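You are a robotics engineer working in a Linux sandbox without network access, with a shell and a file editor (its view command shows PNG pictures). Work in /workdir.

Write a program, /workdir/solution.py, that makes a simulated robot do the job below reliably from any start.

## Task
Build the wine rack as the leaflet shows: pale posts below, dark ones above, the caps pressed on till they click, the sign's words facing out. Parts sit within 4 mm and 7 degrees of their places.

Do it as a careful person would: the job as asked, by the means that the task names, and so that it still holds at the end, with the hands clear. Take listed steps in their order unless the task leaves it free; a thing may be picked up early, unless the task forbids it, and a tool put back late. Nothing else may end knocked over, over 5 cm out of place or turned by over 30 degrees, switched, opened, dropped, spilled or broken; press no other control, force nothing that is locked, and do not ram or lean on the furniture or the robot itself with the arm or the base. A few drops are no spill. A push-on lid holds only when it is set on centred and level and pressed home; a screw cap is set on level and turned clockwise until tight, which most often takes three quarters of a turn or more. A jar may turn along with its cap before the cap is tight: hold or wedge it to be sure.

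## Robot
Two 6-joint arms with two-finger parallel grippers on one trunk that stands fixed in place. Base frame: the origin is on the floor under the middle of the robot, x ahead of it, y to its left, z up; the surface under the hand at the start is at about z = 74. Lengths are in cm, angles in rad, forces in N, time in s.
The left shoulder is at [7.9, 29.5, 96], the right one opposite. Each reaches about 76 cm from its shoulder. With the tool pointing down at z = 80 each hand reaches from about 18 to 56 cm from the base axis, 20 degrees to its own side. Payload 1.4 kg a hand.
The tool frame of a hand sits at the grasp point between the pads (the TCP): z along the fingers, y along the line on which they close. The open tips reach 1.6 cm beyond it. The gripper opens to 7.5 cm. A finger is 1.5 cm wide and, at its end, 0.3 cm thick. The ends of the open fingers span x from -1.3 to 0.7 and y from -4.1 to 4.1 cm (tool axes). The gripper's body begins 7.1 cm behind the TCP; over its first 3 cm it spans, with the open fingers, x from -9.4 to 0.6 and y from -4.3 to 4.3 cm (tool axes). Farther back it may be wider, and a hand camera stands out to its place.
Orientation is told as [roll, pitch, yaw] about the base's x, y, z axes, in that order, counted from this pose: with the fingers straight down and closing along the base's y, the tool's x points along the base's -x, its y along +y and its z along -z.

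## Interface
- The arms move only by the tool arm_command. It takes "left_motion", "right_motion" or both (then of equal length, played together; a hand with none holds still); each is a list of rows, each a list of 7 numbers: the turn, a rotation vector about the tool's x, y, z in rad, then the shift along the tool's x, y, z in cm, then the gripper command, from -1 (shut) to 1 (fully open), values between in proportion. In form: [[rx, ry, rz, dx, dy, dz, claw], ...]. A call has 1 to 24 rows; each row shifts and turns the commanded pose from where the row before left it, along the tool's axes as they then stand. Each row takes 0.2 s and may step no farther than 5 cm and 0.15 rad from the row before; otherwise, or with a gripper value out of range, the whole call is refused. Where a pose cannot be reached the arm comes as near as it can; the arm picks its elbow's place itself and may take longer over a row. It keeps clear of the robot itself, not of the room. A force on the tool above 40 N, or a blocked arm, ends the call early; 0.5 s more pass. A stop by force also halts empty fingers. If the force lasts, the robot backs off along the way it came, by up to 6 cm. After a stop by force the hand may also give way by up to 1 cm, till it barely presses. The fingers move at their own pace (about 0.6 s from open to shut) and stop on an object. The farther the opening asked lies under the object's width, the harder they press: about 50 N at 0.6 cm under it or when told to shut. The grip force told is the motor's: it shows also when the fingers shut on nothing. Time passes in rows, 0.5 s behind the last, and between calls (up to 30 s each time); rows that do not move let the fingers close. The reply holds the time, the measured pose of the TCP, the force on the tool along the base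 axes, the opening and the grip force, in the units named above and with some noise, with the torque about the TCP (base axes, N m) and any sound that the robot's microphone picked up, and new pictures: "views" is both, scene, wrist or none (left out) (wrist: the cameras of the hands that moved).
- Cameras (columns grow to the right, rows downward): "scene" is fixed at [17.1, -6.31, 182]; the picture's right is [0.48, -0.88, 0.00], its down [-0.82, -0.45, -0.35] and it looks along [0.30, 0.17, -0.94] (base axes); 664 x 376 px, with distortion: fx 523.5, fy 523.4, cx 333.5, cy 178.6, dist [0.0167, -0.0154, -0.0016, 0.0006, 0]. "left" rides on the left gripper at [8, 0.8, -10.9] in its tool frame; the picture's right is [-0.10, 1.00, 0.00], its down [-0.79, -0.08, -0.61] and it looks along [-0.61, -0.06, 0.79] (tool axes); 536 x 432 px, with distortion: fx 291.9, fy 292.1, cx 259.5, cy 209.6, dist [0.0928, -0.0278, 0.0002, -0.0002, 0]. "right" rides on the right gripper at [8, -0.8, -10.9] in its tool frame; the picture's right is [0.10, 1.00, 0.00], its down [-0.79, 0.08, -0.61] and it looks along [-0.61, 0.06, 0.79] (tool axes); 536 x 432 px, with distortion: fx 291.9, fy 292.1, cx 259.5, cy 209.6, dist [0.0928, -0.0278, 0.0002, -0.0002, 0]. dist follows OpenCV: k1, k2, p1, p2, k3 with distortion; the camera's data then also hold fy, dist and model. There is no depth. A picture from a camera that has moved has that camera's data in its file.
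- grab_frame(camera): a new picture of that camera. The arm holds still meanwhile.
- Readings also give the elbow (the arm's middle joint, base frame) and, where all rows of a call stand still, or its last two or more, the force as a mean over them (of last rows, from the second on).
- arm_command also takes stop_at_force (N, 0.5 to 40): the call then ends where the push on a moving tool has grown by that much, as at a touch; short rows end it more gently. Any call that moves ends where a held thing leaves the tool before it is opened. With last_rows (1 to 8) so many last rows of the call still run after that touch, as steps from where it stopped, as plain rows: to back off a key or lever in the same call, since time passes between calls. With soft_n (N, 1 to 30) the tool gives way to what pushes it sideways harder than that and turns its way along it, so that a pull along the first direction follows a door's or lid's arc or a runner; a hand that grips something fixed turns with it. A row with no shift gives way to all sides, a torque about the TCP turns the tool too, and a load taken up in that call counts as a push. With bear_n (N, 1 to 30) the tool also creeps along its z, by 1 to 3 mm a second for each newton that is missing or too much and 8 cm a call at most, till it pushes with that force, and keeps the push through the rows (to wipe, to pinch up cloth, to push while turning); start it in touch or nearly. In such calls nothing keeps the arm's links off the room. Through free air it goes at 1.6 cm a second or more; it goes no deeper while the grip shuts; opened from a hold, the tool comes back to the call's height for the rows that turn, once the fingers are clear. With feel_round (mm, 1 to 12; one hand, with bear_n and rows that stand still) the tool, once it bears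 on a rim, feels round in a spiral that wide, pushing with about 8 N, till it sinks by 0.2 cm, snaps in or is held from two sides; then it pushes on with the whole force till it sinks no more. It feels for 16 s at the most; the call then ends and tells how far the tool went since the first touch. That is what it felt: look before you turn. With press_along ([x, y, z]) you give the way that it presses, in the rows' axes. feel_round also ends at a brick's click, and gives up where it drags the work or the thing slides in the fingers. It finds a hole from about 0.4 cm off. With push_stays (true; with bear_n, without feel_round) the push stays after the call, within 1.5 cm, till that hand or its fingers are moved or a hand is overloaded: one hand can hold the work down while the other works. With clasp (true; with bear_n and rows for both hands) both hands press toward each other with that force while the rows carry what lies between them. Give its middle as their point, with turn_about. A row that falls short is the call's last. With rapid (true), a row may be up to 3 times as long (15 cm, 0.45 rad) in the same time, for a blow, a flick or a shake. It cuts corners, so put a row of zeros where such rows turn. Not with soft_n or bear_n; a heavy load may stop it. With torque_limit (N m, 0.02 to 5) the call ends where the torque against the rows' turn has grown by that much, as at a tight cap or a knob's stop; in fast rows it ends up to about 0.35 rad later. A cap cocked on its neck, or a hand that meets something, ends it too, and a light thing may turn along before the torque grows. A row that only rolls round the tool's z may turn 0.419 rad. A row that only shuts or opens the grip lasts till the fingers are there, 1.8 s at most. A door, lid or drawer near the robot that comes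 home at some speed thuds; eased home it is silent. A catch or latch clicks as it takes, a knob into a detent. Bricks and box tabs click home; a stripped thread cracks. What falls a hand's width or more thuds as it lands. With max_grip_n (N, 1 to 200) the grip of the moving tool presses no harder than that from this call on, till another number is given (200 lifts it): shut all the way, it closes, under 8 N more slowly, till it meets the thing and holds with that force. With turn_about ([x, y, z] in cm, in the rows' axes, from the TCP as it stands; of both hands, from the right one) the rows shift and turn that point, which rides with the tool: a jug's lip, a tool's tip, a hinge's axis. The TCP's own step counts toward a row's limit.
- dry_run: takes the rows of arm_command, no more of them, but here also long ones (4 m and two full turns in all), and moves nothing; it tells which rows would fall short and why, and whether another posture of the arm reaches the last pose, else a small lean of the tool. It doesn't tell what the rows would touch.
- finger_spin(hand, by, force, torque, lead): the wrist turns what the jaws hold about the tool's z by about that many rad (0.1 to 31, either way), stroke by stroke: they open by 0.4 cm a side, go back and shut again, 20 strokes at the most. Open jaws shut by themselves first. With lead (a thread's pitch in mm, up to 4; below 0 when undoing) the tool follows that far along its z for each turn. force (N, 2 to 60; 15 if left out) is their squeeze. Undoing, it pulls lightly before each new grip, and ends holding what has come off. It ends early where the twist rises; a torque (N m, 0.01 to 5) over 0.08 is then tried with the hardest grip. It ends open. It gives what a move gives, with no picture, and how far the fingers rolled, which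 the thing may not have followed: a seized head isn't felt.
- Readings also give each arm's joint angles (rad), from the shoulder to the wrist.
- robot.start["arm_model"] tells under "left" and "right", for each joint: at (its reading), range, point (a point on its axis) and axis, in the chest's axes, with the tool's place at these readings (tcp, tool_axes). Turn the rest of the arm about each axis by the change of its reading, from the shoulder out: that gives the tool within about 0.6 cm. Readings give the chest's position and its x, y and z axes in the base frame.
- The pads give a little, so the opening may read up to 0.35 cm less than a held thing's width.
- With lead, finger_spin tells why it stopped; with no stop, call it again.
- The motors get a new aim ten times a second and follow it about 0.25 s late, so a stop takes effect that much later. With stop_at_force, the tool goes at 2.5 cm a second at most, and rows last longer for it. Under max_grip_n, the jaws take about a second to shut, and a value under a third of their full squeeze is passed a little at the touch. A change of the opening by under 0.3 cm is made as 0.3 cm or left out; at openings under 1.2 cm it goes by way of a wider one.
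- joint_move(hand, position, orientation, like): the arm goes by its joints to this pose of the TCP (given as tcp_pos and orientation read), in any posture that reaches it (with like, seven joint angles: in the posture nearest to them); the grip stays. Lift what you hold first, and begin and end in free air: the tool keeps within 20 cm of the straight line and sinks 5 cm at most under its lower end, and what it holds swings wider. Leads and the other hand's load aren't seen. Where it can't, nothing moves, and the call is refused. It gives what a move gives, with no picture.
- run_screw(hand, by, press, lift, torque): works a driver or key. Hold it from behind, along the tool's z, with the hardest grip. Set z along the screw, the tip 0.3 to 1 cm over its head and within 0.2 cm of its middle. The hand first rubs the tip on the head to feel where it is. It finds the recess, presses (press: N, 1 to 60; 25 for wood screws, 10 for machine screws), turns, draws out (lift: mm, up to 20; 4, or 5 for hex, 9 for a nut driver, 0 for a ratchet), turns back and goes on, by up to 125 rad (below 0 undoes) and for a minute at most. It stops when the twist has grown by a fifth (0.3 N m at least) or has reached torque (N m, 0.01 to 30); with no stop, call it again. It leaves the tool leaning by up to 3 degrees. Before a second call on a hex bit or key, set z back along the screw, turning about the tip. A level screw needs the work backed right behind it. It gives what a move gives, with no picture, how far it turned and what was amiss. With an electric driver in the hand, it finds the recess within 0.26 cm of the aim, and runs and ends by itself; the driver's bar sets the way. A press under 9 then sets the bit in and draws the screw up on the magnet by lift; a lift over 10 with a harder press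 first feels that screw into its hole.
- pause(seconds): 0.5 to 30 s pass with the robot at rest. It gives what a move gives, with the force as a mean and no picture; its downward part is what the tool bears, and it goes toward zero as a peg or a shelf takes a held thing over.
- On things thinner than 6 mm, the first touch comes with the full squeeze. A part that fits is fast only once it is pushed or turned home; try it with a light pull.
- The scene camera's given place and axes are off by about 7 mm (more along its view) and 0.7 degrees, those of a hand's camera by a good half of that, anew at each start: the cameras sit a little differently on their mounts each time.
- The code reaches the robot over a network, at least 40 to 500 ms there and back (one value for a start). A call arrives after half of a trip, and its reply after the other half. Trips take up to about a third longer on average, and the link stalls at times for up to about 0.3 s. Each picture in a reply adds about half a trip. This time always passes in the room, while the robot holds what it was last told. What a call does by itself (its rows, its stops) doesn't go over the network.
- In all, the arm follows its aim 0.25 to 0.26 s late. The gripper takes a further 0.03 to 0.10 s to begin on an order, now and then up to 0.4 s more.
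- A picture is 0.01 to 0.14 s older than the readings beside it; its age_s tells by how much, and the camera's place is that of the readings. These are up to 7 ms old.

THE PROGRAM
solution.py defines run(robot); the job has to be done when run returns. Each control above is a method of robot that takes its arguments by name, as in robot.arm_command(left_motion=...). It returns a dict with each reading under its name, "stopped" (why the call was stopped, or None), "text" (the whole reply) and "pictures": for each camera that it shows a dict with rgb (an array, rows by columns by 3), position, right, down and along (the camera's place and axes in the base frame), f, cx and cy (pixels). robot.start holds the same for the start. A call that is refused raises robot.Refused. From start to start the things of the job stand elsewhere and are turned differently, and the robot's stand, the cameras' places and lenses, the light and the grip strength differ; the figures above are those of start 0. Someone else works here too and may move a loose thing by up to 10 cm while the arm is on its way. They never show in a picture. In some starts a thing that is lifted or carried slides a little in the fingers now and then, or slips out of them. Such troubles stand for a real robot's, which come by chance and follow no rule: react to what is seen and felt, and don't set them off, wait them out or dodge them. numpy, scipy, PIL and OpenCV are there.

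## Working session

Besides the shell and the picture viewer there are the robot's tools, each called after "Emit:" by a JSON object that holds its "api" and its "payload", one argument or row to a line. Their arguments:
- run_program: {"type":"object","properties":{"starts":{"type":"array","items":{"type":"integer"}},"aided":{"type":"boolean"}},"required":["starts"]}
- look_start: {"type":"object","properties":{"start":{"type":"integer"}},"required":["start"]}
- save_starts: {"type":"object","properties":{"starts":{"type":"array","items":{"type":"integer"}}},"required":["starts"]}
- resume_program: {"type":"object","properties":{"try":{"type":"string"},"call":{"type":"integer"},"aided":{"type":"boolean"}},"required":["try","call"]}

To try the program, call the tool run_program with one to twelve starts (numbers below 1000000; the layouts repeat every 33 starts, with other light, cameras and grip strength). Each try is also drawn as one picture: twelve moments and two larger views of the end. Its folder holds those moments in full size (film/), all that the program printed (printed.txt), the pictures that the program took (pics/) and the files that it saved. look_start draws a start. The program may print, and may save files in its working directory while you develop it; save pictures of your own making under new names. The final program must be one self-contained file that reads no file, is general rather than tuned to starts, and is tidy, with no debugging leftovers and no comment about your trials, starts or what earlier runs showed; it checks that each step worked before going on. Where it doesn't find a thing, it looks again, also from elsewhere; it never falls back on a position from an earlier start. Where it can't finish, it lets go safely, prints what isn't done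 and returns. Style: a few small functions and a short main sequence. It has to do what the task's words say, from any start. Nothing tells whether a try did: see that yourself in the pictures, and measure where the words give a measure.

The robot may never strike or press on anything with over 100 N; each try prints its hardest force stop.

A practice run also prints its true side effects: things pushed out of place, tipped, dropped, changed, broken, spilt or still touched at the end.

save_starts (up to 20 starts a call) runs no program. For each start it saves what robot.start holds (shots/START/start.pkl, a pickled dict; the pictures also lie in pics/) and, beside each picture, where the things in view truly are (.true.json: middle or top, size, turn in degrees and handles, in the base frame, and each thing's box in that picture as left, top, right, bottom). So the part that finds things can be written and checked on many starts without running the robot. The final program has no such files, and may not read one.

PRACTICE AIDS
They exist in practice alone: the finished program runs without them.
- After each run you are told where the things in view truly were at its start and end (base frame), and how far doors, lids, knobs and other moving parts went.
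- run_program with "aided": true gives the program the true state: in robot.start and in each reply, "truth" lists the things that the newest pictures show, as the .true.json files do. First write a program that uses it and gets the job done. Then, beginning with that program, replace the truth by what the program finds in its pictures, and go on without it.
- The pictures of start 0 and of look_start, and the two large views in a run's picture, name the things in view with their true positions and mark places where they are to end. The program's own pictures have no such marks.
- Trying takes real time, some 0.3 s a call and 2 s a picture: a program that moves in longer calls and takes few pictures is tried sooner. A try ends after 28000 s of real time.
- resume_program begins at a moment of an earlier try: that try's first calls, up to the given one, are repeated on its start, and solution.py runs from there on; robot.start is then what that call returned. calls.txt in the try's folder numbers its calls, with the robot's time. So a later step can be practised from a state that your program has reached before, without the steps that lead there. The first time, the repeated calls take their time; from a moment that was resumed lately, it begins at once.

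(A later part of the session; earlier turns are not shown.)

View /workdir/view/a.png

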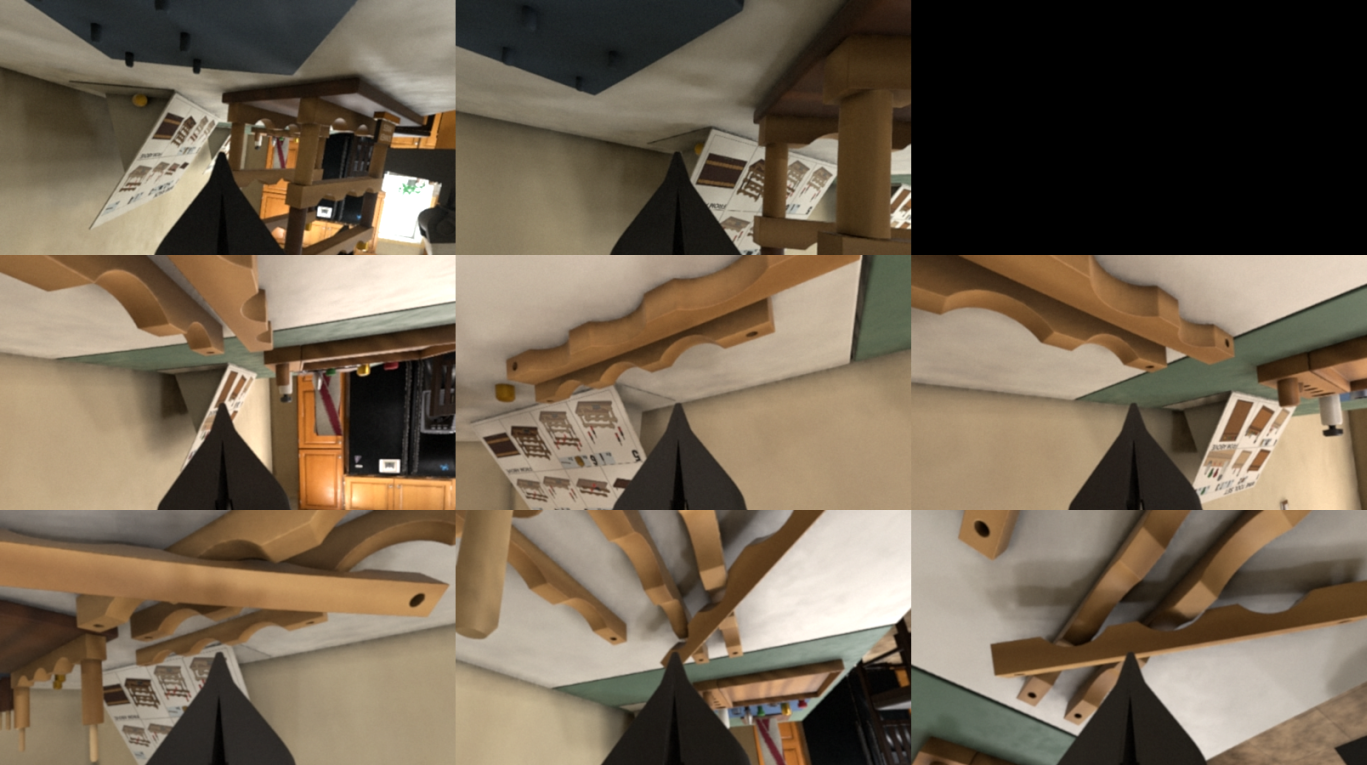

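```bash
cd /workdir && wc -l src/* dev/* tools/* && cat src/a_base.py src/b_parts.py src/c_arm.py
```

```text
    82 src/a_base.py
   112 src/b_parts.py
   178 src/c_arm.py
   193 src/d_vision.py
   119 src/e_scene.py
    58 src/f_find.py
   116 src/g_space.py
   134 src/h_rig.py
   143 src/i_survey.py
   122 src/j_plan.py
   249 src/k_skills.py
   135 src/l_arrange.py
    67 src/m_recover.py
    39 src/z_main.py
    21 dev/dragtest.py
    23 dev/feel.py
     4 dev/only_survey.py
    34 dev/survey.py
    28 dev/sysid.py
    94 dev/wrap.py
     3 tools/brief.sh
    11 tools/build.py
     7 tools/calls.py
    18 tools/cmds.py
     3 tools/ctx.sh
    12 tools/dbg.py
     4 tools/edit.py
    57 tools/explib.py
    34 tools/fake.py
    41 tools/feas.py
     9 tools/fr.py
    10 tools/fr2.py
    40 tools/geo0.py
    36 tools/kin.py
    30 tools/lag.py
    27 tools/lag2.py
    11 tools/last.py
    30 tools/lib.py
     8 tools/m1.py
    27 tools/m2.py
    11 tools/m3.py
    28 tools/m4.py
   101 tools/meas.py
     8 tools/mklayout.py
    14 tools/mont.py
    14 tools/plot.py
    21 tools/reach.py
    53 tools/replay.py
    19 tools/sid.py
    16 tools/sid2.py
     9 tools/sid3.py
    25 tools/slides.py
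    32 tools/stiff.py
    27 tools/t1.py
    20 tools/t10.py
    27 tools/t2.py
    19 tools/t3.py
    18 tools/t4.py
    43 tools/t5.py
    12 tools/t6.py
    20 tools/t7.py
    17 tools/t8.py
    20 tools/t9.py
     7 tools/truth.py
    15 tools/viz.py
    15 tools/zoom.py
  2980 total
import itertools

import cv2
import numpy as np
from scipy import ndimage
from scipy.optimize import linear_sum_assignment
from scipy.sparse.csgraph import dijkstra
from scipy.spatial.transform import Rotation as Rot


class Trouble(Exception):
    """A step did not work out."""


# ---------------------------------------------------------------- rigid poses (4x4, cm)

DOWN = np.diag([-1.0, 1.0, -1.0, 1.0])


def pose(p=(0, 0, 0), turn=(0, 0, 0)):
    T = np.eye(4)
    T[:3, :3] = cv2.Rodrigues(np.array(turn, float))[0]
    T[:3, 3] = p
    return T


def shift(x=0.0, y=0.0, z=0.0):
    return pose((x, y, z))


def flat(x, y, z, yaw=0.0):
    return pose((x, y, z), (0, 0, yaw))


def pointing(p, yaw, lean):
    """The tool at p, its fingers down and swung forward by lean toward yaw."""
    return flat(*p, yaw) @ pose(turn=(0, -lean, 0)) @ DOWN


def inv(T):
    return np.linalg.inv(T)


def apply(T, points):
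    return np.asarray(points, float) @ np.swapaxes(T[..., :3, :3], -1, -2) + (
        T[..., None, :3, 3] if T.ndim > 2 else T[:3, 3])


def rotation_vector(R):
    v = (R[..., [2, 0, 1], [1, 2, 0]] - R[..., [1, 2, 0], [2, 0, 1]]) / 2
    return unit(v) * np.arctan2(norm(v), (np.einsum("...ii", R) - 1) / 2)[..., None]


def twist(T):
    """The shift and the rotation vector of a pose, or of several."""
    return np.concatenate([T[..., :3, 3], rotation_vector(T[..., :3, :3])], -1)


def skew(v):
    return np.array([[0, -v[2], v[1]], [v[2], 0, -v[0]], [-v[1], v[0], 0]])


def adjoint(T):
    """Turns a small motion in a frame's own axes into one in the base frame."""
    R = T[:3, :3]
    return np.block([[R, skew(T[:3, 3]) @ R], [np.zeros((3, 3)), R]])


def heading(T):
    return np.arctan2(T[1, 0], T[0, 0])


def wrap(angle):
    return (angle + np.pi) % (2 * np.pi) - np.pi


def norm(v):
    return np.linalg.norm(v, axis=-1)


def unit(v):
    return v / np.maximum(norm(v), 1e-9)[..., None]
# ---------------------------------------------------------------- the kit

TABLE = 74.0
WOOD, DARK, BRASS, BLUE, BLACK, GREY, OTHER = range(7)
BOARD, RIM, RAIL, POST, CAP, MAT = 1.8, 2.8, 2.8, 7.4, 2.3, 0.8  # heights
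DOWEL = 4.2  # a dowel's free length
ROWS, SPAN, SLOT = (-4.65, 7.35), 14.0, -8.55  # the dowels and the sign's slot on the base
BACKDROP = 200  # flat things are drawn behind all that stands on them
LANDS = (-4.2, 4.2)  # where a rail has its full height between the scallops


def slab(x0, x1, y0, y1, z0, z1, nx=1, ny=1):
    xs, ys = np.linspace(x0, x1, nx + 1), np.linspace(y0, y1, ny + 1)
    return [np.array(list(itertools.product(xs[i:i + 2], ys[j:j + 2], (z0, z1))))
            for i in range(nx) for j in range(ny)]


def lathe(profile, x=0.0, y=0.0):
    a = np.arange(20) * np.pi / 10
    return [np.vstack([np.c_[x + r * np.cos(a), y + r * np.sin(a), 0 * a + z] for r, z in profile])]


def painted(pieces, paint, behind=0.0):
    """Convex pieces with their colour, and how much farther back than they lie they are drawn."""
    return [(points, paint, behind) for points in pieces]


def dowel(x, y, z):
    top = z + DOWEL
    return painted(lathe([(0.4, z), (0.4, z + RAIL)], x, y)
                   + lathe([(0.4, z + RAIL), (0.4, top - 0.3), (0.25, top)], x, y), WOOD)


def base_pieces():
    pieces = painted(slab(-16, 16, -9.85, 9.85, 0, BOARD, 6, 4), DARK, BACKDROP)
    for x, y in itertools.product((-SPAN, SPAN), ROWS):
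        pieces += dowel(x, y, BOARD)
    for s in (-1, 1):
        pieces += painted(slab(-3.95, 3.95, SLOT + 0.4 * s, SLOT + 0.75 * s, RIM, RIM, 3)
                          + slab(3.6 * s, 3.95 * s, SLOT - 0.4, SLOT + 0.4, RIM, RIM), BRASS)
    return pieces


def rail_pieces():
    u, radius = np.linspace(-2.97, 2.97, 7), 3.98
    xs = np.r_[-15.6, -12.4, u - 8.4, u, u + 8.4, 12.4, 15.6]
    hs = np.r_[RAIL, RAIL, np.tile(RAIL - 1.33 + radius - np.sqrt(radius ** 2 - u ** 2), 3), RAIL, RAIL]
    body = [np.array([(xs[k], y, z) for k in (i, i + 1) for y in (-1.1, 1.1) for z in (0, hs[k])])
            for i in range(len(xs) - 1)]
    return painted(body, WOOD) + painted(lathe([(0.46, RAIL)], -SPAN) + lathe([(0.46, RAIL)], SPAN), DARK, -0.3)


def post_pieces(paint):
    body = sum((lathe([(1.1, POST * i / 3), (1.1, POST * (i + 1) / 3)]) for i in range(3)), [])
    return painted(body, paint) + dowel(0, 0, POST)


class Shape:
    def __init__(self, pieces):
        points, paints, behind = zip(*pieces)
        self.points, self.paints, self.behind = np.vstack(points), np.array(paints), np.array(behind)
        self.ends = np.cumsum([0] + [len(p) for p in points])
        self.middles = np.array([p.mean(0) for p in points])
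        self.level = np.array([np.ptp(p[:, 2]) == 0 for p in points])


SHAPES = {kind: Shape(pieces) for kind, pieces in {
    "base": base_pieces(),
    "rail": rail_pieces(),
    "pale post": post_pieces(WOOD),
    "dark post": post_pieces(DARK),
    "cap": painted(lathe([(1.1, 0)] + [(1.1 * np.cos(a), 1.75 + 0.55 * np.sin(a)) for a in (0, 0.5, 1, 1.5)]), BRASS),
    "sign": painted(slab(-3.5, 3.5, -0.3, 0.3, 0, 1.05, 3) + slab(-3.5, 3.5, -0.3, 0.3, 1.05, 4.2, 3), BLACK),
    "stand": painted(slab(-4.5, 4.5, -2.05, 2.05, 0, 0.4, 2), WOOD, BACKDROP)
    + painted(slab(-3.75, 3.75, -0.9, -0.5, 0.4, 1.45, 3) + slab(-3.75, 3.75, 0.5, 0.9, 0.4, 1.45, 3), WOOD),
    "mat": painted(slab(-10.4, 10.4, -9, 9, 0, MAT, 4, 3), BLUE, BACKDROP),
}.items()}


class Frame:
    """A pose that is being estimated, given in the frame of its parent (none: the robot's base)."""

    def __init__(self, T, parent=None):
        self.T, self.parent = T, parent

    def world(self):
        return self.T if self.parent is None else self.parent.world() @ self.T

    def slopes(self):
        return adjoint(self.world())

    def state(self):
        return self.T

    def restore(self, T, step):
        self.T = T @ pose(step[:3], step[3:])


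class Part(Frame):
    def __init__(self, kind, T):
        super().__init__(T)
        self.kind, self.shape = kind, SHAPES[kind]
        self.under = []  # the parts that are set on it

    def covered(self):
        """Which of its pieces lie inside or right under the parts that are set on it."""
        hidden = np.zeros(len(self.shape.paints), bool)
        for other in self.under:
            x, y, z = apply(inv(other.world()) @ self.world(), self.shape.middles).T
            low, high = other.shape.points.min(0), other.shape.points.max(0)
            hidden |= (low[0] < x) & (x < high[0]) & (np.abs(y) < 0.5) & (-0.2 < z) & (z < min(high[2], RAIL) - 0.2)
        return hidden
# ---------------------------------------------------------------- the arms

JOINTS = [0, 1, 3, 4, 5, 6]
# What is unknown of an arm: joint offsets, their drift with posture, sag under gravity, its stand.
OFFSET, DRIFT, SAG, STAND = (slice(6 * i, 6 * i + 6) for i in range(4))
ARM_DOUBT = np.r_[[0.04] * 6, np.radians([0.12, 0.12, 0.12, 0.15, 0.15, 0.15]),
                  0, 0.02, 0.02, 0.02, 0.02, 0, [0.7] * 3, [0.02] * 3]
STIFFNESS = np.array([80, 80, 80, 11, 11, 10]) * 100.0  # N cm for each rad that a joint trails its command
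FRICTION = np.radians([0.3, 0.62, 0.62, 0.48, 0.47, 0.42])  # how far a joint trails before it moves
FINGERTIP = np.array([0.64, 0, 1.6])
FINGER = np.array([(1.6, -0.7, 0.3), (-5.2, -8.2, 2.35), (-7.2, -9.4, 2.7)])  # z, the back edge's x, thickness


def gripper_pieces(gap):
    finger = np.array([(x, y + gap / 2, z) for z, back, thick in FINGER for x in (back, 0.65) for y in (0, thick)])
    return [finger, finger * [1, -1, 1]] + slab(-9.4, 0.6, -4.3, 4.3, -10.1, -6.3)


def finger_spheres():
    """Spheres (x, y, z, radius) that fill a shut finger."""
    for z in (1.15, 0.2, -1.0, -2.4, -4.0, -5.8):
        back, thick = (np.interp(-z, -FINGER[:, 0], FINGER[:, i]) for i in (1, 2))
        radius = max(0.45, thick / 2 + 0.1)
        for x in np.linspace(back + radius, 0.65 - radius, int((0.65 - back) / (1.7 * radius)) + 1):
            yield x, thick / 2, z, radius


FINGER_SPHERES = np.array(list(finger_spheres()))
HAND_SPHERES = np.array([(x, y, -8.6, 2.0) for x in (-7.6, -4.4, -1.2) for y in (-2.6, 0, 2.6)]
                        + [(-4.4, 0, -12.5, 3.6), (1, 0, -13, 1), (3.5, 0, -13, 1), (6, 0, -13, 1), (9.1, 0, -12.3, 2.6)])


class Arm:
    """One arm: where its motors say it is, and where it truly is by the estimated errors."""

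    def __init__(self, side, start):
        model = start["arm_model"][side]
        self.side, self.parent = side, None
        self.chest = shift(*start["chest position"])
        self.axes = unit(np.array(model["axis"], float)[JOINTS])
        self.pivots = apply(self.chest, np.array(model["point"])[JOINTS])
        self.rest, self.range = np.array(model["at"])[JOINTS], np.array(model["range"])[JOINTS]
        self.tool = self.chest @ pose(model["tcp"], Rot.from_matrix(np.array(model["tool_axes"]).T).as_rotvec())
        self.screws = np.zeros((6, 4, 4))
        for screw, axis, pivot in zip(self.screws, self.axes, self.pivots):
            screw[:3] = np.c_[skew(axis), np.cross(pivot, axis)]
        self.errors = np.zeros(len(ARM_DOUBT))
        self.read(start)
        self.aim, self.opening, self.load = self.q, self.gap, None
        self.bias, self.sense = np.zeros(6), np.zeros(6)
        self.parked = self.solve(pointing((25, 34 * np.sign(self.pivots[0, 1]), 102), 0, 0.15))[0]
        self.grip, self.camera = Frame(np.eye(4), self), Camera(self, start["pictures"][side])

    def read(self, reply):
        T = shift(*reply[self.side + "_tcp_pos"])
        T[:3, :3] = Rot.from_euler("xyz", reply[self.side + "_orientation"]).as_matrix()
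        self.reading = T @ DOWN
        self.q = self.solve(self.reading, np.array(reply[self.side + "_joint angles"])[JOINTS], true=False)[0]
        self.gap = reply[self.side + "_finger_gap"]
        self.force = np.array(reply[self.side + "_wrist_force"])

    def chain(self, q):
        """The tool's pose, the joints' places and their axes for these joint angles."""
        a = (q - self.rest)[..., None, None]
        links = np.eye(4) + np.sin(a) * self.screws + (1 - np.cos(a)) * (self.screws @ self.screws)
        for i in range(1, 6):
            links[..., i, :, :] = links[..., i - 1, :, :] @ links[..., i, :, :]
        R = links[..., :3, :3]
        places = (R @ self.pivots[..., None])[..., 0] + links[..., :3, 3]
        return links[..., 5, :, :] @ self.tool, places, (R @ self.axes[..., None])[..., 0]

    def weights(self, q):
        """How much of the arm's weight bears on each joint, about 1 at most."""
        T, places, axes = self.chain(q)
        levers = (T[..., None, :3, 3] + 2 * places[..., 5:, :]) / 3 - places
        return (levers[..., 0] * axes[..., 1] - levers[..., 1] * axes[..., 0]) / [1, 35, 30, 12, 12, 1]

    def true_chain(self, q):
        e = self.errors
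        T, places, axes = self.chain(q + e[OFFSET] + e[DRIFT] + e[SAG] * self.weights(q))
        stand = self.chest @ pose(*np.split(e[STAND], 2)) @ inv(self.chest)
        return stand @ T, apply(stand, places), axes @ stand[:3, :3].T

    def world(self):
        return self.true_chain(self.q)[0]

    def spheres(self, q, gap=None, limbs_only=False):
        """Middles and radii of spheres that fill the arm and the hand."""
        T, places, _ = self.true_chain(q)
        fingers = FINGER_SPHERES + [0, (self.gap if gap is None else gap) / 2, 0, 0]
        hand = HAND_SPHERES[-5:] if limbs_only else np.vstack([fingers, fingers * [1, -1, 1, 1], HAND_SPHERES])
        limbs = [places[..., i, :] * (1 - t) + places[..., i + 1, :] * t for i in (1, 2) for t in np.arange(6) / 6]
        limbs = np.stack(limbs[2:] + [places[..., i, :] for i in (3, 4, 5)], -2)
        return np.concatenate([apply(T, hand[:, :3]), limbs], -2), np.r_[hand[:, 3], [4.5] * 11, 4, 4]

    def coarse(self, q):
        """Fewer spheres, for the arm as an obstacle."""
        return [(point, max(radius, 1.2)) for i, (point, radius) in enumerate(zip(*self.spheres(q))) if radius > 1.9 or i % 3 == 0]

    def strain(self, q):
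        """Grows as joints near their limits or the elbow straightens; infinite beyond."""
        room = np.minimum(q - self.range[:, 0] - [0.2, 0.6, 0.2, 0, 0.25, 0], self.range[:, 1] - q - [0.2, 0, 0.5, 0, 0.25, 0])
        return np.where(room.min(-1) > 0.05, np.exp(-room / 0.12).sum(-1) + 2.5 * np.exp(-room[..., 2] / 0.25), np.inf)

    def yielding(self, q, force):
        """By how much the commands must lead the joints for the tool to push with this force."""
        T, places, axes = self.true_chain(q)
        return np.cross(axes, T[..., None, :3, 3] - places) @ force / STIFFNESS

    def slopes(self):
        """How the tool moves with each of the errors."""
        _, places, axes = self.true_chain(self.q)
        joints = np.c_[np.cross(places, axes), axes].T
        return np.c_[joints, joints, joints * self.weights(self.q), adjoint(self.chest)]

    def state(self):
        return self.errors

    def restore(self, errors, step):
        self.errors = errors + step

    def solve(self, T, q=None, true=True):
        """Joint angles that bring the tool to a pose (or to each of several), and whether they do."""
        if q is None:
            q = self.guess(T)
        q = np.broadcast_to(q, T.shape[:-2] + (6,))
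        slack = 0.03 if true else -0.1
        for _ in range(30):
            now, places, axes = self.true_chain(q) if true else self.chain(q)
            turn = rotation_vector(T[..., :3, :3] @ np.swapaxes(now[..., :3, :3], -1, -2))
            miss = np.concatenate([T[..., :3, 3] - now[..., :3, 3], 20 * turn], -1)
            if norm(miss).max() < 2e-3:
                break
            J = np.concatenate([np.cross(axes, now[..., None, :3, 3] - places), 20 * axes], -1)
            step = np.linalg.solve(J @ np.swapaxes(J, -1, -2) + 0.5 * np.eye(6), J @ miss[..., None])[..., 0]
            step /= np.maximum(1, np.abs(step).max(-1, keepdims=True) / 0.4)
            q = np.clip(q + step, self.range[:, 0] + slack, self.range[:, 1] - slack)
        return q, norm(miss) < 0.02

    def reach(self, poses):
        """Joint angles for poses close by."""
        q, reached = self.solve(np.array(poses), self.q)
        if not reached[-1]:
            raise Trouble(f"a place is out of the {self.side} arm's reach")
        return q

    def guess(self, T):
        """The upright posture, swung toward a pose and rolled as it is."""
        def angles(T):
            out = T[..., :3, 3] - 15 * T[..., :3, 2] - self.pivots[0]
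            swing = np.arctan2(out[..., 1], out[..., 0])
            return swing, wrap(np.arctan2(-T[..., 0, 1], T[..., 1, 1]) - swing)
        (swing, roll), (swing0, roll0) = angles(T), angles(self.tool)
        q = np.broadcast_to(self.rest, T.shape[:-2] + (6,)).copy()
        q[..., 0] += (swing - swing0) * self.axes[0, 2]
        q[..., 5] += (roll - roll0) * np.sign(self.axes[5, 2])
        return np.clip(q, *self.range.T)

    def led(self, path):
        """The commands for these joint angles: each joint is led by as much as its friction holds it back."""
        commands, last = [], self.q
        for q in path:
            moved = np.abs(q - last) > 0.002
            self.sense, last = np.where(moved, np.sign(q - last), self.sense), np.where(moved, q, last)
            commands.append(q + self.bias + FRICTION * self.sense)
        return commands

    def rows(self, path):
        """arm_command rows that lead through these joint angles, and the angles at each row's end."""
        stops = [self.aim]
        for q in path:
            poses = self.chain(np.linspace(stops[-1], q, 9))[0]
            steps = twist(inv(poses[:-1]) @ poses[1:])
            count = max(norm(steps[:, :3]).max() / 0.56, norm(steps[:, 3:]).max() / 0.0175, np.abs(q - stops[-1]).max() / 0.15)
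            stops += list(np.linspace(stops[-1], q, int(count) + 2)[1:])
        poses = self.chain(np.array(stops))[0]
        steps = twist(inv(poses[:-1]) @ poses[1:])
        return [[*map(float, s[3:]), *map(float, s[:3]), self.opening / 3.75 - 1] for s in steps], stops[1:]
```

```bash
cd /workdir && cat src/d_vision.py src/e_scene.py src/f_find.py
```

```text
# ---------------------------------------------------------------- pictures

# A colour is log(red/green), log(blue/green) and log(green), against the table's. For each surface:
# its paint, mean and spread, and how the first number goes with the third and the second with the first.
COLOURS = [(WOOD, (0.24, -0.38, -0.45), (0.04, 0.055, 0.35), (-0.08, -2.2)),
           (WOOD, (0.16, -0.28, -0.30), (0.03, 0.045, 0.30), (-0.10, -1.8)),
           (DARK, (0.31, -0.24, -1.10), (0.07, 0.045, 0.30), (-0.16, -1.2)),
           (DARK, (0.40, -0.31, -1.60), (0.10, 0.100, 0.40), (-0.20, -0.8)),
           (DARK, (0.58, -0.80, -2.20), (0.17, 0.350, 0.40), (-0.30, -0.2)),
           (BRASS, (0.28, -1.20, -0.60), (0.05, 0.250, 0.35), (-0.07, -5.0)),
           (BRASS, (0.42, -1.20, -1.20), (0.08, 0.300, 0.50), (-0.35, -0.2)),
           (BLUE, (-0.18, 0.19, -1.12), (0.04, 0.040, 0.30), (-0.05, -0.5)),
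           (BLACK, (0.00, 0.00, -1.30), (0.04, 0.060, 0.35), (-0.05, -1.2)),
           (GREY, (0.00, 0.00, 0.00), (0.02, 0.025, 0.27), (-0.06, -1.3)),
           (OTHER, (0.09, -0.10, -0.10), (0.03, 0.045, 0.28), (-0.07, -1.2)),
           (OTHER, (0.06, -0.13, -0.10), (0.02, 0.025, 0.25), (-0.05, -1.0)),
           (OTHER, (-0.19, -0.05, -0.15), (0.03, 0.040, 0.30), (0.10, 1.5))]
LOW, STEP, BINS = np.array([-0.4, -2.2, -3.0]), np.array([0.015, 0.025, 0.15]), np.array([94, 104, 27])


def colour_table():
    """The chance of each paint for every colour."""
    cells = LOW + STEP * np.indices(BINS).reshape(3, -1).T
    table = np.zeros((7, len(cells)), np.float32)
    for paint, mean, spread, slopes in COLOURS:
        off = cells - mean
        off[:, :2] -= off[:, [2, 0]] * slopes
        table[paint] += (1 + ((off / spread) ** 2).sum(1) / 4) ** -3.5 / np.prod(spread)
    return table / table.sum(0)


PAINTS = colour_table()


def log_colours(rgb):
    r, g, b = cv2.split(cv2.log(cv2.GaussianBlur(rgb.astype(np.float32), (0, 0), 0.8) + 2))
    return cv2.merge([r - g, b - g, g])


class Camera(Frame):
    """A hand's camera: its mount on the tool, its lens and its colour cast."""

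    def __init__(self, arm, picture):
        axes = np.c_[picture["right"], picture["down"], picture["along"]]
        super().__init__(inv(arm.reading) @ pose(picture["position"], Rot.from_matrix(axes).as_rotvec()), arm)
        self.size = picture["rgb"].shape[1::-1]
        self.focus, self.centre = np.array([picture["f"], picture["fy"]]), np.array([picture["cx"], picture["cy"]])
        K = np.vstack([np.c_[np.diag(self.focus), self.centre], [0, 0, 1]])
        self.lens = cv2.initUndistortRectifyMap(K, np.array(picture["dist"]), None, K, self.size, cv2.CV_32FC1)
        inside = cv2.remap(np.ones(self.size[::-1], np.uint8), *self.lens, cv2.INTER_NEAREST)
        self.outside = cv2.erode(inside, np.ones((5, 5)), borderValue=0) == 0
        self.white = None

    def balance(self, pictures):
        """Takes the table's colour as white: what is bright and has the hue of the grey gripper."""
        samples = []
        for picture in pictures:
            colours = log_colours(picture["rgb"])
            grey = colours[-60:-10, 180:350].mean((0, 1))
            colours = colours[:200:3, ::3].reshape(-1, 3)
            samples.append(colours[(norm(colours[:, :2] - grey[:2]) < 0.15) & (colours[:, 2] > grey[2] + 0.6)])
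        self.white = np.median(np.vstack(samples), 0)

    def fingertip(self, pictures):
        """The pixel of the shut fingers' tip: the top of what stays dark in all pictures."""
        green = [cv2.GaussianBlur(cv2.remap(p["rgb"][..., 1], *self.lens, cv2.INTER_LINEAR), (0, 0), 0.7)
                 for p in pictures]
        dark = cv2.connectedComponents((np.max(green, 0) < 0.7 * np.exp(self.white[2])).astype(np.uint8))[1]
        fingers = dark[:, 200:320] == dark[380, 260]
        top = fingers.any(1).argmax()
        return np.array([200 + np.flatnonzero(fingers[top + 2]).mean(), top - 0.5])

    def project(self, T, points):
        """Pixels and depths of points, for the camera standing at T."""
        local = apply(inv(T), points)
        return local[..., :2] / np.maximum(local[..., 2:], 0.1) * self.focus + self.centre, local[..., 2]


def sample(image, pixels):
    pixels = np.clip(pixels, -1e4, 1e4).astype(np.float32)
    return cv2.remap(image, pixels, None, cv2.INTER_LINEAR, borderMode=cv2.BORDER_REPLICATE)


class View:
    """One picture without its distortion, with the chance of each paint and what the arms hide."""

    def __init__(self, owner, reply, other):
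        camera, picture = owner.camera, reply["pictures"][owner.side]
        self.camera, self.reply, self.T = camera, reply, camera.world()
        self.rgb = cv2.remap(picture["rgb"].astype(np.float32), *camera.lens, cv2.INTER_CUBIC,
                             borderMode=cv2.BORDER_REPLICATE).clip(0, 255)
        cell = np.clip((log_colours(self.rgb) - camera.white - LOW) / STEP + 0.5, 0, BINS - 1).astype(int)
        self.paint = PAINTS.take(cell @ [BINS[1] * BINS[2], BINS[2], 1], 1)
        self.blind = camera.outside.astype(np.uint8)
        for arm in (owner, other):
            for piece in gripper_pieces(arm.gap):
                pixels, depth = camera.project(self.T, apply(arm.world(), piece))
                if depth.min() > 1:
                    cv2.fillConvexPoly(self.blind, cv2.convexHull(pixels.astype(np.int32)), 1)
        for point, radius in zip(*other.spheres(other.q, limbs_only=True)):
            pixel, depth = camera.project(self.T, point)
            if depth > radius + 1:
                cv2.circle(self.blind, pixel.astype(int).tolist(), int(1.2 * radius * camera.focus[0] / depth), 1, -1)
        self.blind = self.taken = cv2.dilate(self.blind, np.ones((7, 7)))

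    def outline(self, parts):
        """Points on the parts' outlines that should show as a change of colour."""
        T, size, pieces = self.camera.world(), np.array(self.camera.size), []
        for n, part in enumerate(parts):
            shape, W = part.shape, part.world()
            pixels, depth = self.camera.project(T, apply(W, shape.points))
            low, high = (f.reduceat(np.c_[pixels, depth], shape.ends[:-1]) for f in (np.minimum, np.maximum))
            away = apply(W, shape.middles) - T[:3, 3]
            shown = (low[:, 2] > 2) & (high[:, :2] > 0).all(1) & (low[:, :2] < size).all(1) & ~part.covered()
            shown &= ~shape.level | (unit(away)[:, 2] < -0.3)
            for i in np.flatnonzero(shown):
                span = slice(shape.ends[i], shape.ends[i + 1])
                hull = cv2.convexHull(pixels[span].astype(np.float32), returnPoints=False)[:, 0]
                pieces.append((norm(away[i] * [1, 1, 1.3]) + shape.behind[i], n, shape.paints[i],
                               np.c_[pixels[span], shape.points[span]][np.r_[hull, hull[0]]]))
        if not pieces:
            return None
        distances, owners, paints, rings = zip(*sorted(pieces, key=lambda piece: -piece[0]))
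        drawn = np.full(size[::-1], -1, np.int32)
        for i, ring in enumerate(rings):
            cv2.fillConvexPoly(drawn, np.round(ring[:-1, :2] * 16).astype(np.int32), i, 8, 4)
        self.taken = self.blind | (drawn >= np.sum(np.array(distances) > BACKDROP))
        first, along = np.vstack([r[:-1] for r in rings]), np.vstack([np.diff(r, axis=0) for r in rings])
        length = np.clip(norm(along[:, :2]), 1e-6, 400)
        reached = np.cumsum(length)
        marks = np.arange(1, reached[-1], 4.0)
        edge = np.searchsorted(reached, marks)
        points = first[edge, 2:] + along[edge, 2:] * (1 - (reached[edge] - marks) / length[edge])[:, None]
        normals = unit(along[edge, :2])[:, ::-1] * [1, -1]
        piece = np.repeat(np.arange(len(rings)), [len(r) - 1 for r in rings])[edge]
        owner, paints = np.array(owners)[piece], np.array(paints + (GREY,))
        worlds = np.array([part.world() for part in parts])
        pixels = self.camera.project(T, apply(worlds[owner], points[:, None])[:, 0])[0]

        def at(image, offset):
            x, y = np.clip(np.round(pixels + offset * normals), 0, size - 1).astype(int).T
            return image[y, x]
        paint, beyond = paints[piece], paints[at(drawn, 2)]
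        keep = (at(drawn, -1.5) == piece) & (at(drawn, 2) < piece) & (at(self.blind, 0) == 0)
        keep &= (beyond != paint) & (paints[at(drawn, 3.5)] != paint)
        return Edges(self, parts, owner[keep], points[keep], normals[keep], paint[keep], beyond[keep])


class Edges:
    """Outline points of one view, and where along its normal each one is seen."""

    def __init__(self, view, parts, owner, points, normals, paint, beyond):
        self.view, self.parts, self.owner, self.points = view, parts, owner, points
        self.normals, self.paint, self.beyond = normals, paint, beyond
        self.seen, self.good, self.reach = None, None, None

    def place(self):
        """The points' pixels, and how far these move along the normals with a motion of the part."""
        camera = self.view.camera
        T, worlds = camera.world(), np.array([part.world() for part in self.parts])
        X = apply(worlds[self.owner], self.points[:, None])[:, 0]
        pixels, depth = camera.project(T, X)
        push = np.c_[self.normals * camera.focus, -(self.normals * (pixels - camera.centre)).sum(1)]
        push = push / depth[:, None] @ T[:3, :3].T
        return pixels, np.c_[push, np.cross(X, push)]

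    def search(self, reach):
        """Finds the step from each point's paint to another, within so many pixels."""
        view, pixels, rows = self.view, self.place()[0], np.arange(len(reach))

        def line(offsets):
            return pixels[:, None] + self.normals[:, None] * offsets[..., None]
        offsets = np.arange(-int(reach.max()) - 3, int(reach.max()) + 4.0)
        chance = np.zeros((len(rows), len(offsets)))
        for paint in np.unique(self.paint):
            chance[self.paint == paint] = sample(view.paint[paint], line(offsets)[self.paint == paint])
        hidden = sample(view.blind, line(offsets))
        mean = ndimage.uniform_filter1d(chance, 3)
        step, offsets = (mean[:, 1:-5] - mean[:, 5:-1]) * (hidden[:, 3:-3] == 0), offsets[3:-3]
        share = np.abs(offsets) / reach[:, None]
        best = (step * np.exp(-0.5 * share ** 2) * (share <= 1)).argmax(1)
        fine = np.arange(-3, 3.1, 0.5)
        across = line(offsets[best, None] + fine)
        colours = sum(sample(view.rgb, across + self.normals[:, None, ::-1] * [s, -s]) for s in (-1, 0, 1)) / 3
        change = colours[:, -2:].mean(1) - colours[:, :2].mean(1)
        slope = np.einsum("nkc,nc->nk", colours[:, 2:] - colours[:, :-2], unit(change)).clip(0)
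        slope = (slope - 0.4 * slope.max(1, keepdims=True)).clip(0) + 1e-6
        self.seen = line((offsets[best] + slope @ fine[1:-1] / slope.sum(1))[:, None])[:, 0]
        self.good, self.reach = (step[rows, best] > 0.3) & (share[rows, best] <= 1) & (norm(change) > 12), reach

    def misses(self):
        pixels, slopes = self.place()
        return ((pixels - self.seen) * self.normals).sum(1), slopes
# ---------------------------------------------------------------- the estimate of arms, cameras and parts

RESTING = np.array([1, 1, 0.03, 0.002, 0.002, 0.05])  # doubt about a part on the table, for 1 cm
MODEL_DOUBT = np.diag([0.015] * 3 + [0.001] * 3) ** 2  # what one picture cannot tell of a part


class Scene:
    """A Kalman filter over the arms' errors, the cameras' mounts and the poses of all parts."""

    def __init__(self):
        self.slots, self.cov, self.parts = {}, np.zeros((0, 0)), []

    def doubt(self, node, spread):
        """Forgets how well a thing is known, and takes this spread instead."""
        if node not in self.slots:
            self.slots[node] = slice(len(self.cov), len(self.cov) + len(spread))
            self.cov = np.pad(self.cov, (0, len(spread)))
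        own = self.slots[node]
        self.cov[own], self.cov[:, own] = 0, 0
        self.loosen(node, spread)

    def loosen(self, node, spread):
        own = self.slots[node]
        self.cov[own, own] += np.diag(np.square(spread))

    def drift(self, arm, moved):
        """An arm has moved by so many rad: the part of its error that depends on the posture fades."""
        kept = np.exp(-moved / 0.8 - 0.1)
        fade = np.ones(len(self.cov))
        fade[self.slots[arm]][DRIFT] = kept
        self.cov *= np.outer(fade, fade)
        arm.errors[DRIFT] *= kept
        fresh = np.zeros(len(ARM_DOUBT))
        fresh[DRIFT] = ARM_DOUBT[DRIFT] * np.sqrt(1 - kept ** 2)
        self.loosen(arm, fresh)

    def slopes(self, node):
        """How a thing moves with each number of the estimate."""
        J = np.zeros((6, len(self.cov)))
        while node is not None:
            J[:, self.slots[node]] = node.slopes()
            node = node.parent
        return J

    def links(self, edges):
        """For each part in a view: its points, and how it moves against the camera."""
        camera = self.slopes(edges.view.camera)
        return [(edges.parts[n], edges.owner == n, self.slopes(edges.parts[n]) - camera)
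                for n in np.unique(edges.owner)]

    def spread(self, edges):
        """By how many pixels each outline point may be off."""
        slopes, variance = edges.place()[1], np.zeros(len(edges.owner))
        for _, own, J in self.links(edges):
            variance[own] = ((slopes[own] @ (J @ self.cov @ J.T)) * slopes[own]).sum(1)
        return np.sqrt(variance)

    def equations(self, matches, tolerance, ignore):
        H, b = np.zeros_like(self.cov), np.zeros(len(self.cov))
        for edges in matches:
            miss, slopes = edges.misses()
            scale = np.maximum(0.6, edges.reach * tolerance)
            weight = edges.good / (1 + (miss / scale) ** 2) ** 2 / (1.5 * scale) ** 2
            for part, own, J in self.links(edges):
                if part not in ignore:
                    weighted, frame = slopes[own].T * weight[own], part.slopes()
                    A = weighted @ slopes[own]
                    damp = J.T @ inv(np.eye(6) + A @ frame @ MODEL_DOUBT @ frame.T)
                    H, b = H + damp @ A @ J, b + damp @ weighted @ miss[own]
        return H, b

    def snapshot(self):
        return {node: node.state() for node in self.slots}, self.cov.copy()

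    def restore(self, snapshot, step=None):
        states, self.cov = snapshot[0], snapshot[1].copy()
        for node, own in self.slots.items():
            node.restore(states[node], np.zeros(own.stop - own.start) if step is None else step[own])

    def measure(self, J, miss, spread):
        """Takes in a measurement that the estimate misses by so much."""
        gain = self.cov @ J.T @ inv(J @ self.cov @ J.T + np.diag(np.square(spread)))
        self.restore(self.snapshot(), -gain @ miss)
        self.cov -= gain @ J @ self.cov

    def measure_mount(self, camera, pixel):
        """Sets a camera's mount by the pixel at which it sees the shut fingers' tip."""
        def tip(step):
            return camera.project(camera.T @ pose(step[:3], step[3:]), FINGERTIP)[0]
        J = np.zeros((2, len(self.cov)))
        J[:, self.slots[camera]] = np.transpose([(tip(e * 1e-3) - tip(-e * 1e-3)) / 2e-3 for e in np.eye(6)])
        if norm(tip(np.zeros(6)) - pixel) < 30:
            self.measure(J, tip(np.zeros(6)) - pixel, [1.0, 1.2])

    def fit(self, views, ignore=()):
        """Moves the estimate till the outlines lie on the pictures' edges.

        Gives for each part how many outline points should show, and how many of them do."""
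        before, step, gain, tally = self.snapshot(), np.zeros(len(self.cov)), np.eye(len(self.cov)), {}
        for shrink in 0.45 ** np.arange(5):
            matches = [view.outline(self.parts) for view in views]
            matches = [edges for edges in matches if edges is not None and len(edges.owner)]
            for edges in matches:
                edges.search(np.maximum(3, shrink * np.minimum(3 * self.spread(edges) + 2, 60)))
            for tolerance in (0.7, 0.35, 0.2):
                H, b = self.equations(matches, tolerance, ignore)
                gain = inv(np.eye(len(H)) + self.cov @ H)
                step = gain @ self.cov @ (H @ step - b)
                self.restore(before, step)
            if all(edges.reach.max() <= 4 for edges in matches):
                break
        self.cov = gain @ self.cov
        self.cov = (self.cov + self.cov.T) / 2
        for edges in matches:
            edges.view.T, edges.view.edges = edges.view.camera.world(), edges
            hit = edges.good & (np.abs(edges.misses()[0]) < 1.5)
            for part, own, _ in self.links(edges):
                tally[part] = tally.get(part, 0) + np.array([own.sum(), hit[own].sum()])
        return tally
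# ---------------------------------------------------------------- finding parts in a plan of the table

CELL = 0.4
PLAN = np.stack(np.meshgrid(np.arange(8, 84, CELL), np.arange(-64, 84, CELL), indexing="ij"), -1)


def plan_view(views, paint, height):
    """From -1 to 1: how much the views agree that there is this paint at this height over the table."""
    points = np.dstack([PLAN, np.full(PLAN.shape[:2], TABLE + height)])
    total, weights = 0, 1e-2
    for view in views:
        pixels, depth = view.camera.project(view.T, points)
        weight = (sample(view.taken, pixels) == 0) * (depth > 5) * (35 / norm(points - view.T[:3, 3])) ** 4
        total, weights = total + weight * (2 * sample(view.paint[paint], pixels) - 1), weights + weight
    return (total / weights).astype(np.float32)


# For each kind: its paint, the heights at which that shows, its half length and half width.
LOOKS = {"base": (DARK, [BOARD], 16, 9.85), "mat": (BLUE, [MAT], 10.4, 9), "rail": (WOOD, [0, 1.4], 15.6, 1.1),
         "pale post": (WOOD, [1.5, 3.5, 5.5, 7.5], 0.8, 0.8), "dark post": (DARK, [1.5, 3.5, 5.5, 7.5], 0.8, 0.8),
         "cap": (BRASS, [0.5, 1.6], 0.8, 0.8), "stand": (WOOD, [0.4], 4.5, 2.05), "sign": (BLACK, [2.2, 4.0], 3.2, 0.4)}


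def footprint(points, T, half, margin=0.0):
    """How much of each cell lies within a rectangle."""
    local = (points - T[:2, 3]) @ T[:2, :2]
    return np.clip((np.add(half, margin) - np.abs(local)) / CELL + 0.5, 0, 1).prod(-1)


def table_edges(views):
    """The table's front edge (x) and its right and left edges (y)."""
    other = plan_view(views, OTHER, 0) - plan_view(views, GREY, 0)
    xs, ys = PLAN[:, 0, 0], PLAN[0, :, 1]
    front = xs[np.cumsum(other[:, np.abs(ys - 10) < 45].mean(1) + 0.1)[xs < 35].argmax()]
    across = np.cumsum(other[(xs > front + 3) & (xs < front + 35)].mean(0))
    return front, ys[across[ys < -30].argmax()], ys[np.where(ys > 40, across, np.inf).argmin()]


def candidates(views, kind, taken, edges):
    """Places at which the pictures look like a part of this kind, the likeliest first."""
    paint, heights, *half = LOOKS[kind]
    plan = np.mean([plan_view(views, paint, h) for h in heights], 0)
    for part in taken:
        plan -= (plan + 1) * footprint(PLAN, part.world(), LOOKS[part.kind][2:], 0.5)
    reach = np.arange(-int((norm(half) + 2) / CELL), int((norm(half) + 2) / CELL) + 1) * CELL
    cells = np.stack(np.meshgrid(reach, reach, indexing="ij"), -1)
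    yaws, scores = np.arange(0, np.pi, 0.8 / half[0]) if half[0] > 1 else [0.0], []
    for yaw in yaws:
        inner, near, far = (footprint(cells, flat(0, 0, 0, yaw), half, margin) for margin in (0, 0.6, 1.4))
        kernel = 0.6 * inner / inner.sum() - 0.4 * (far - near) / (far - near).sum()
        scores.append(cv2.filter2D(plan, -1, kernel.astype(np.float32), borderType=cv2.BORDER_CONSTANT))
    score, turn = np.max(scores, 0), np.argmax(scores, 0)
    score[(PLAN[..., 0] < edges[0]) | (PLAN[..., 1] < edges[1]) | (PLAN[..., 1] > edges[2])] = -1
    while True:
        best = np.unravel_index(score.argmax(), score.shape)
        T = flat(*PLAN[best], TABLE, yaws[turn[best]])
        yield score[best], T
        score[footprint(PLAN, T, 2 * np.array(half)) > 0] = -1
```

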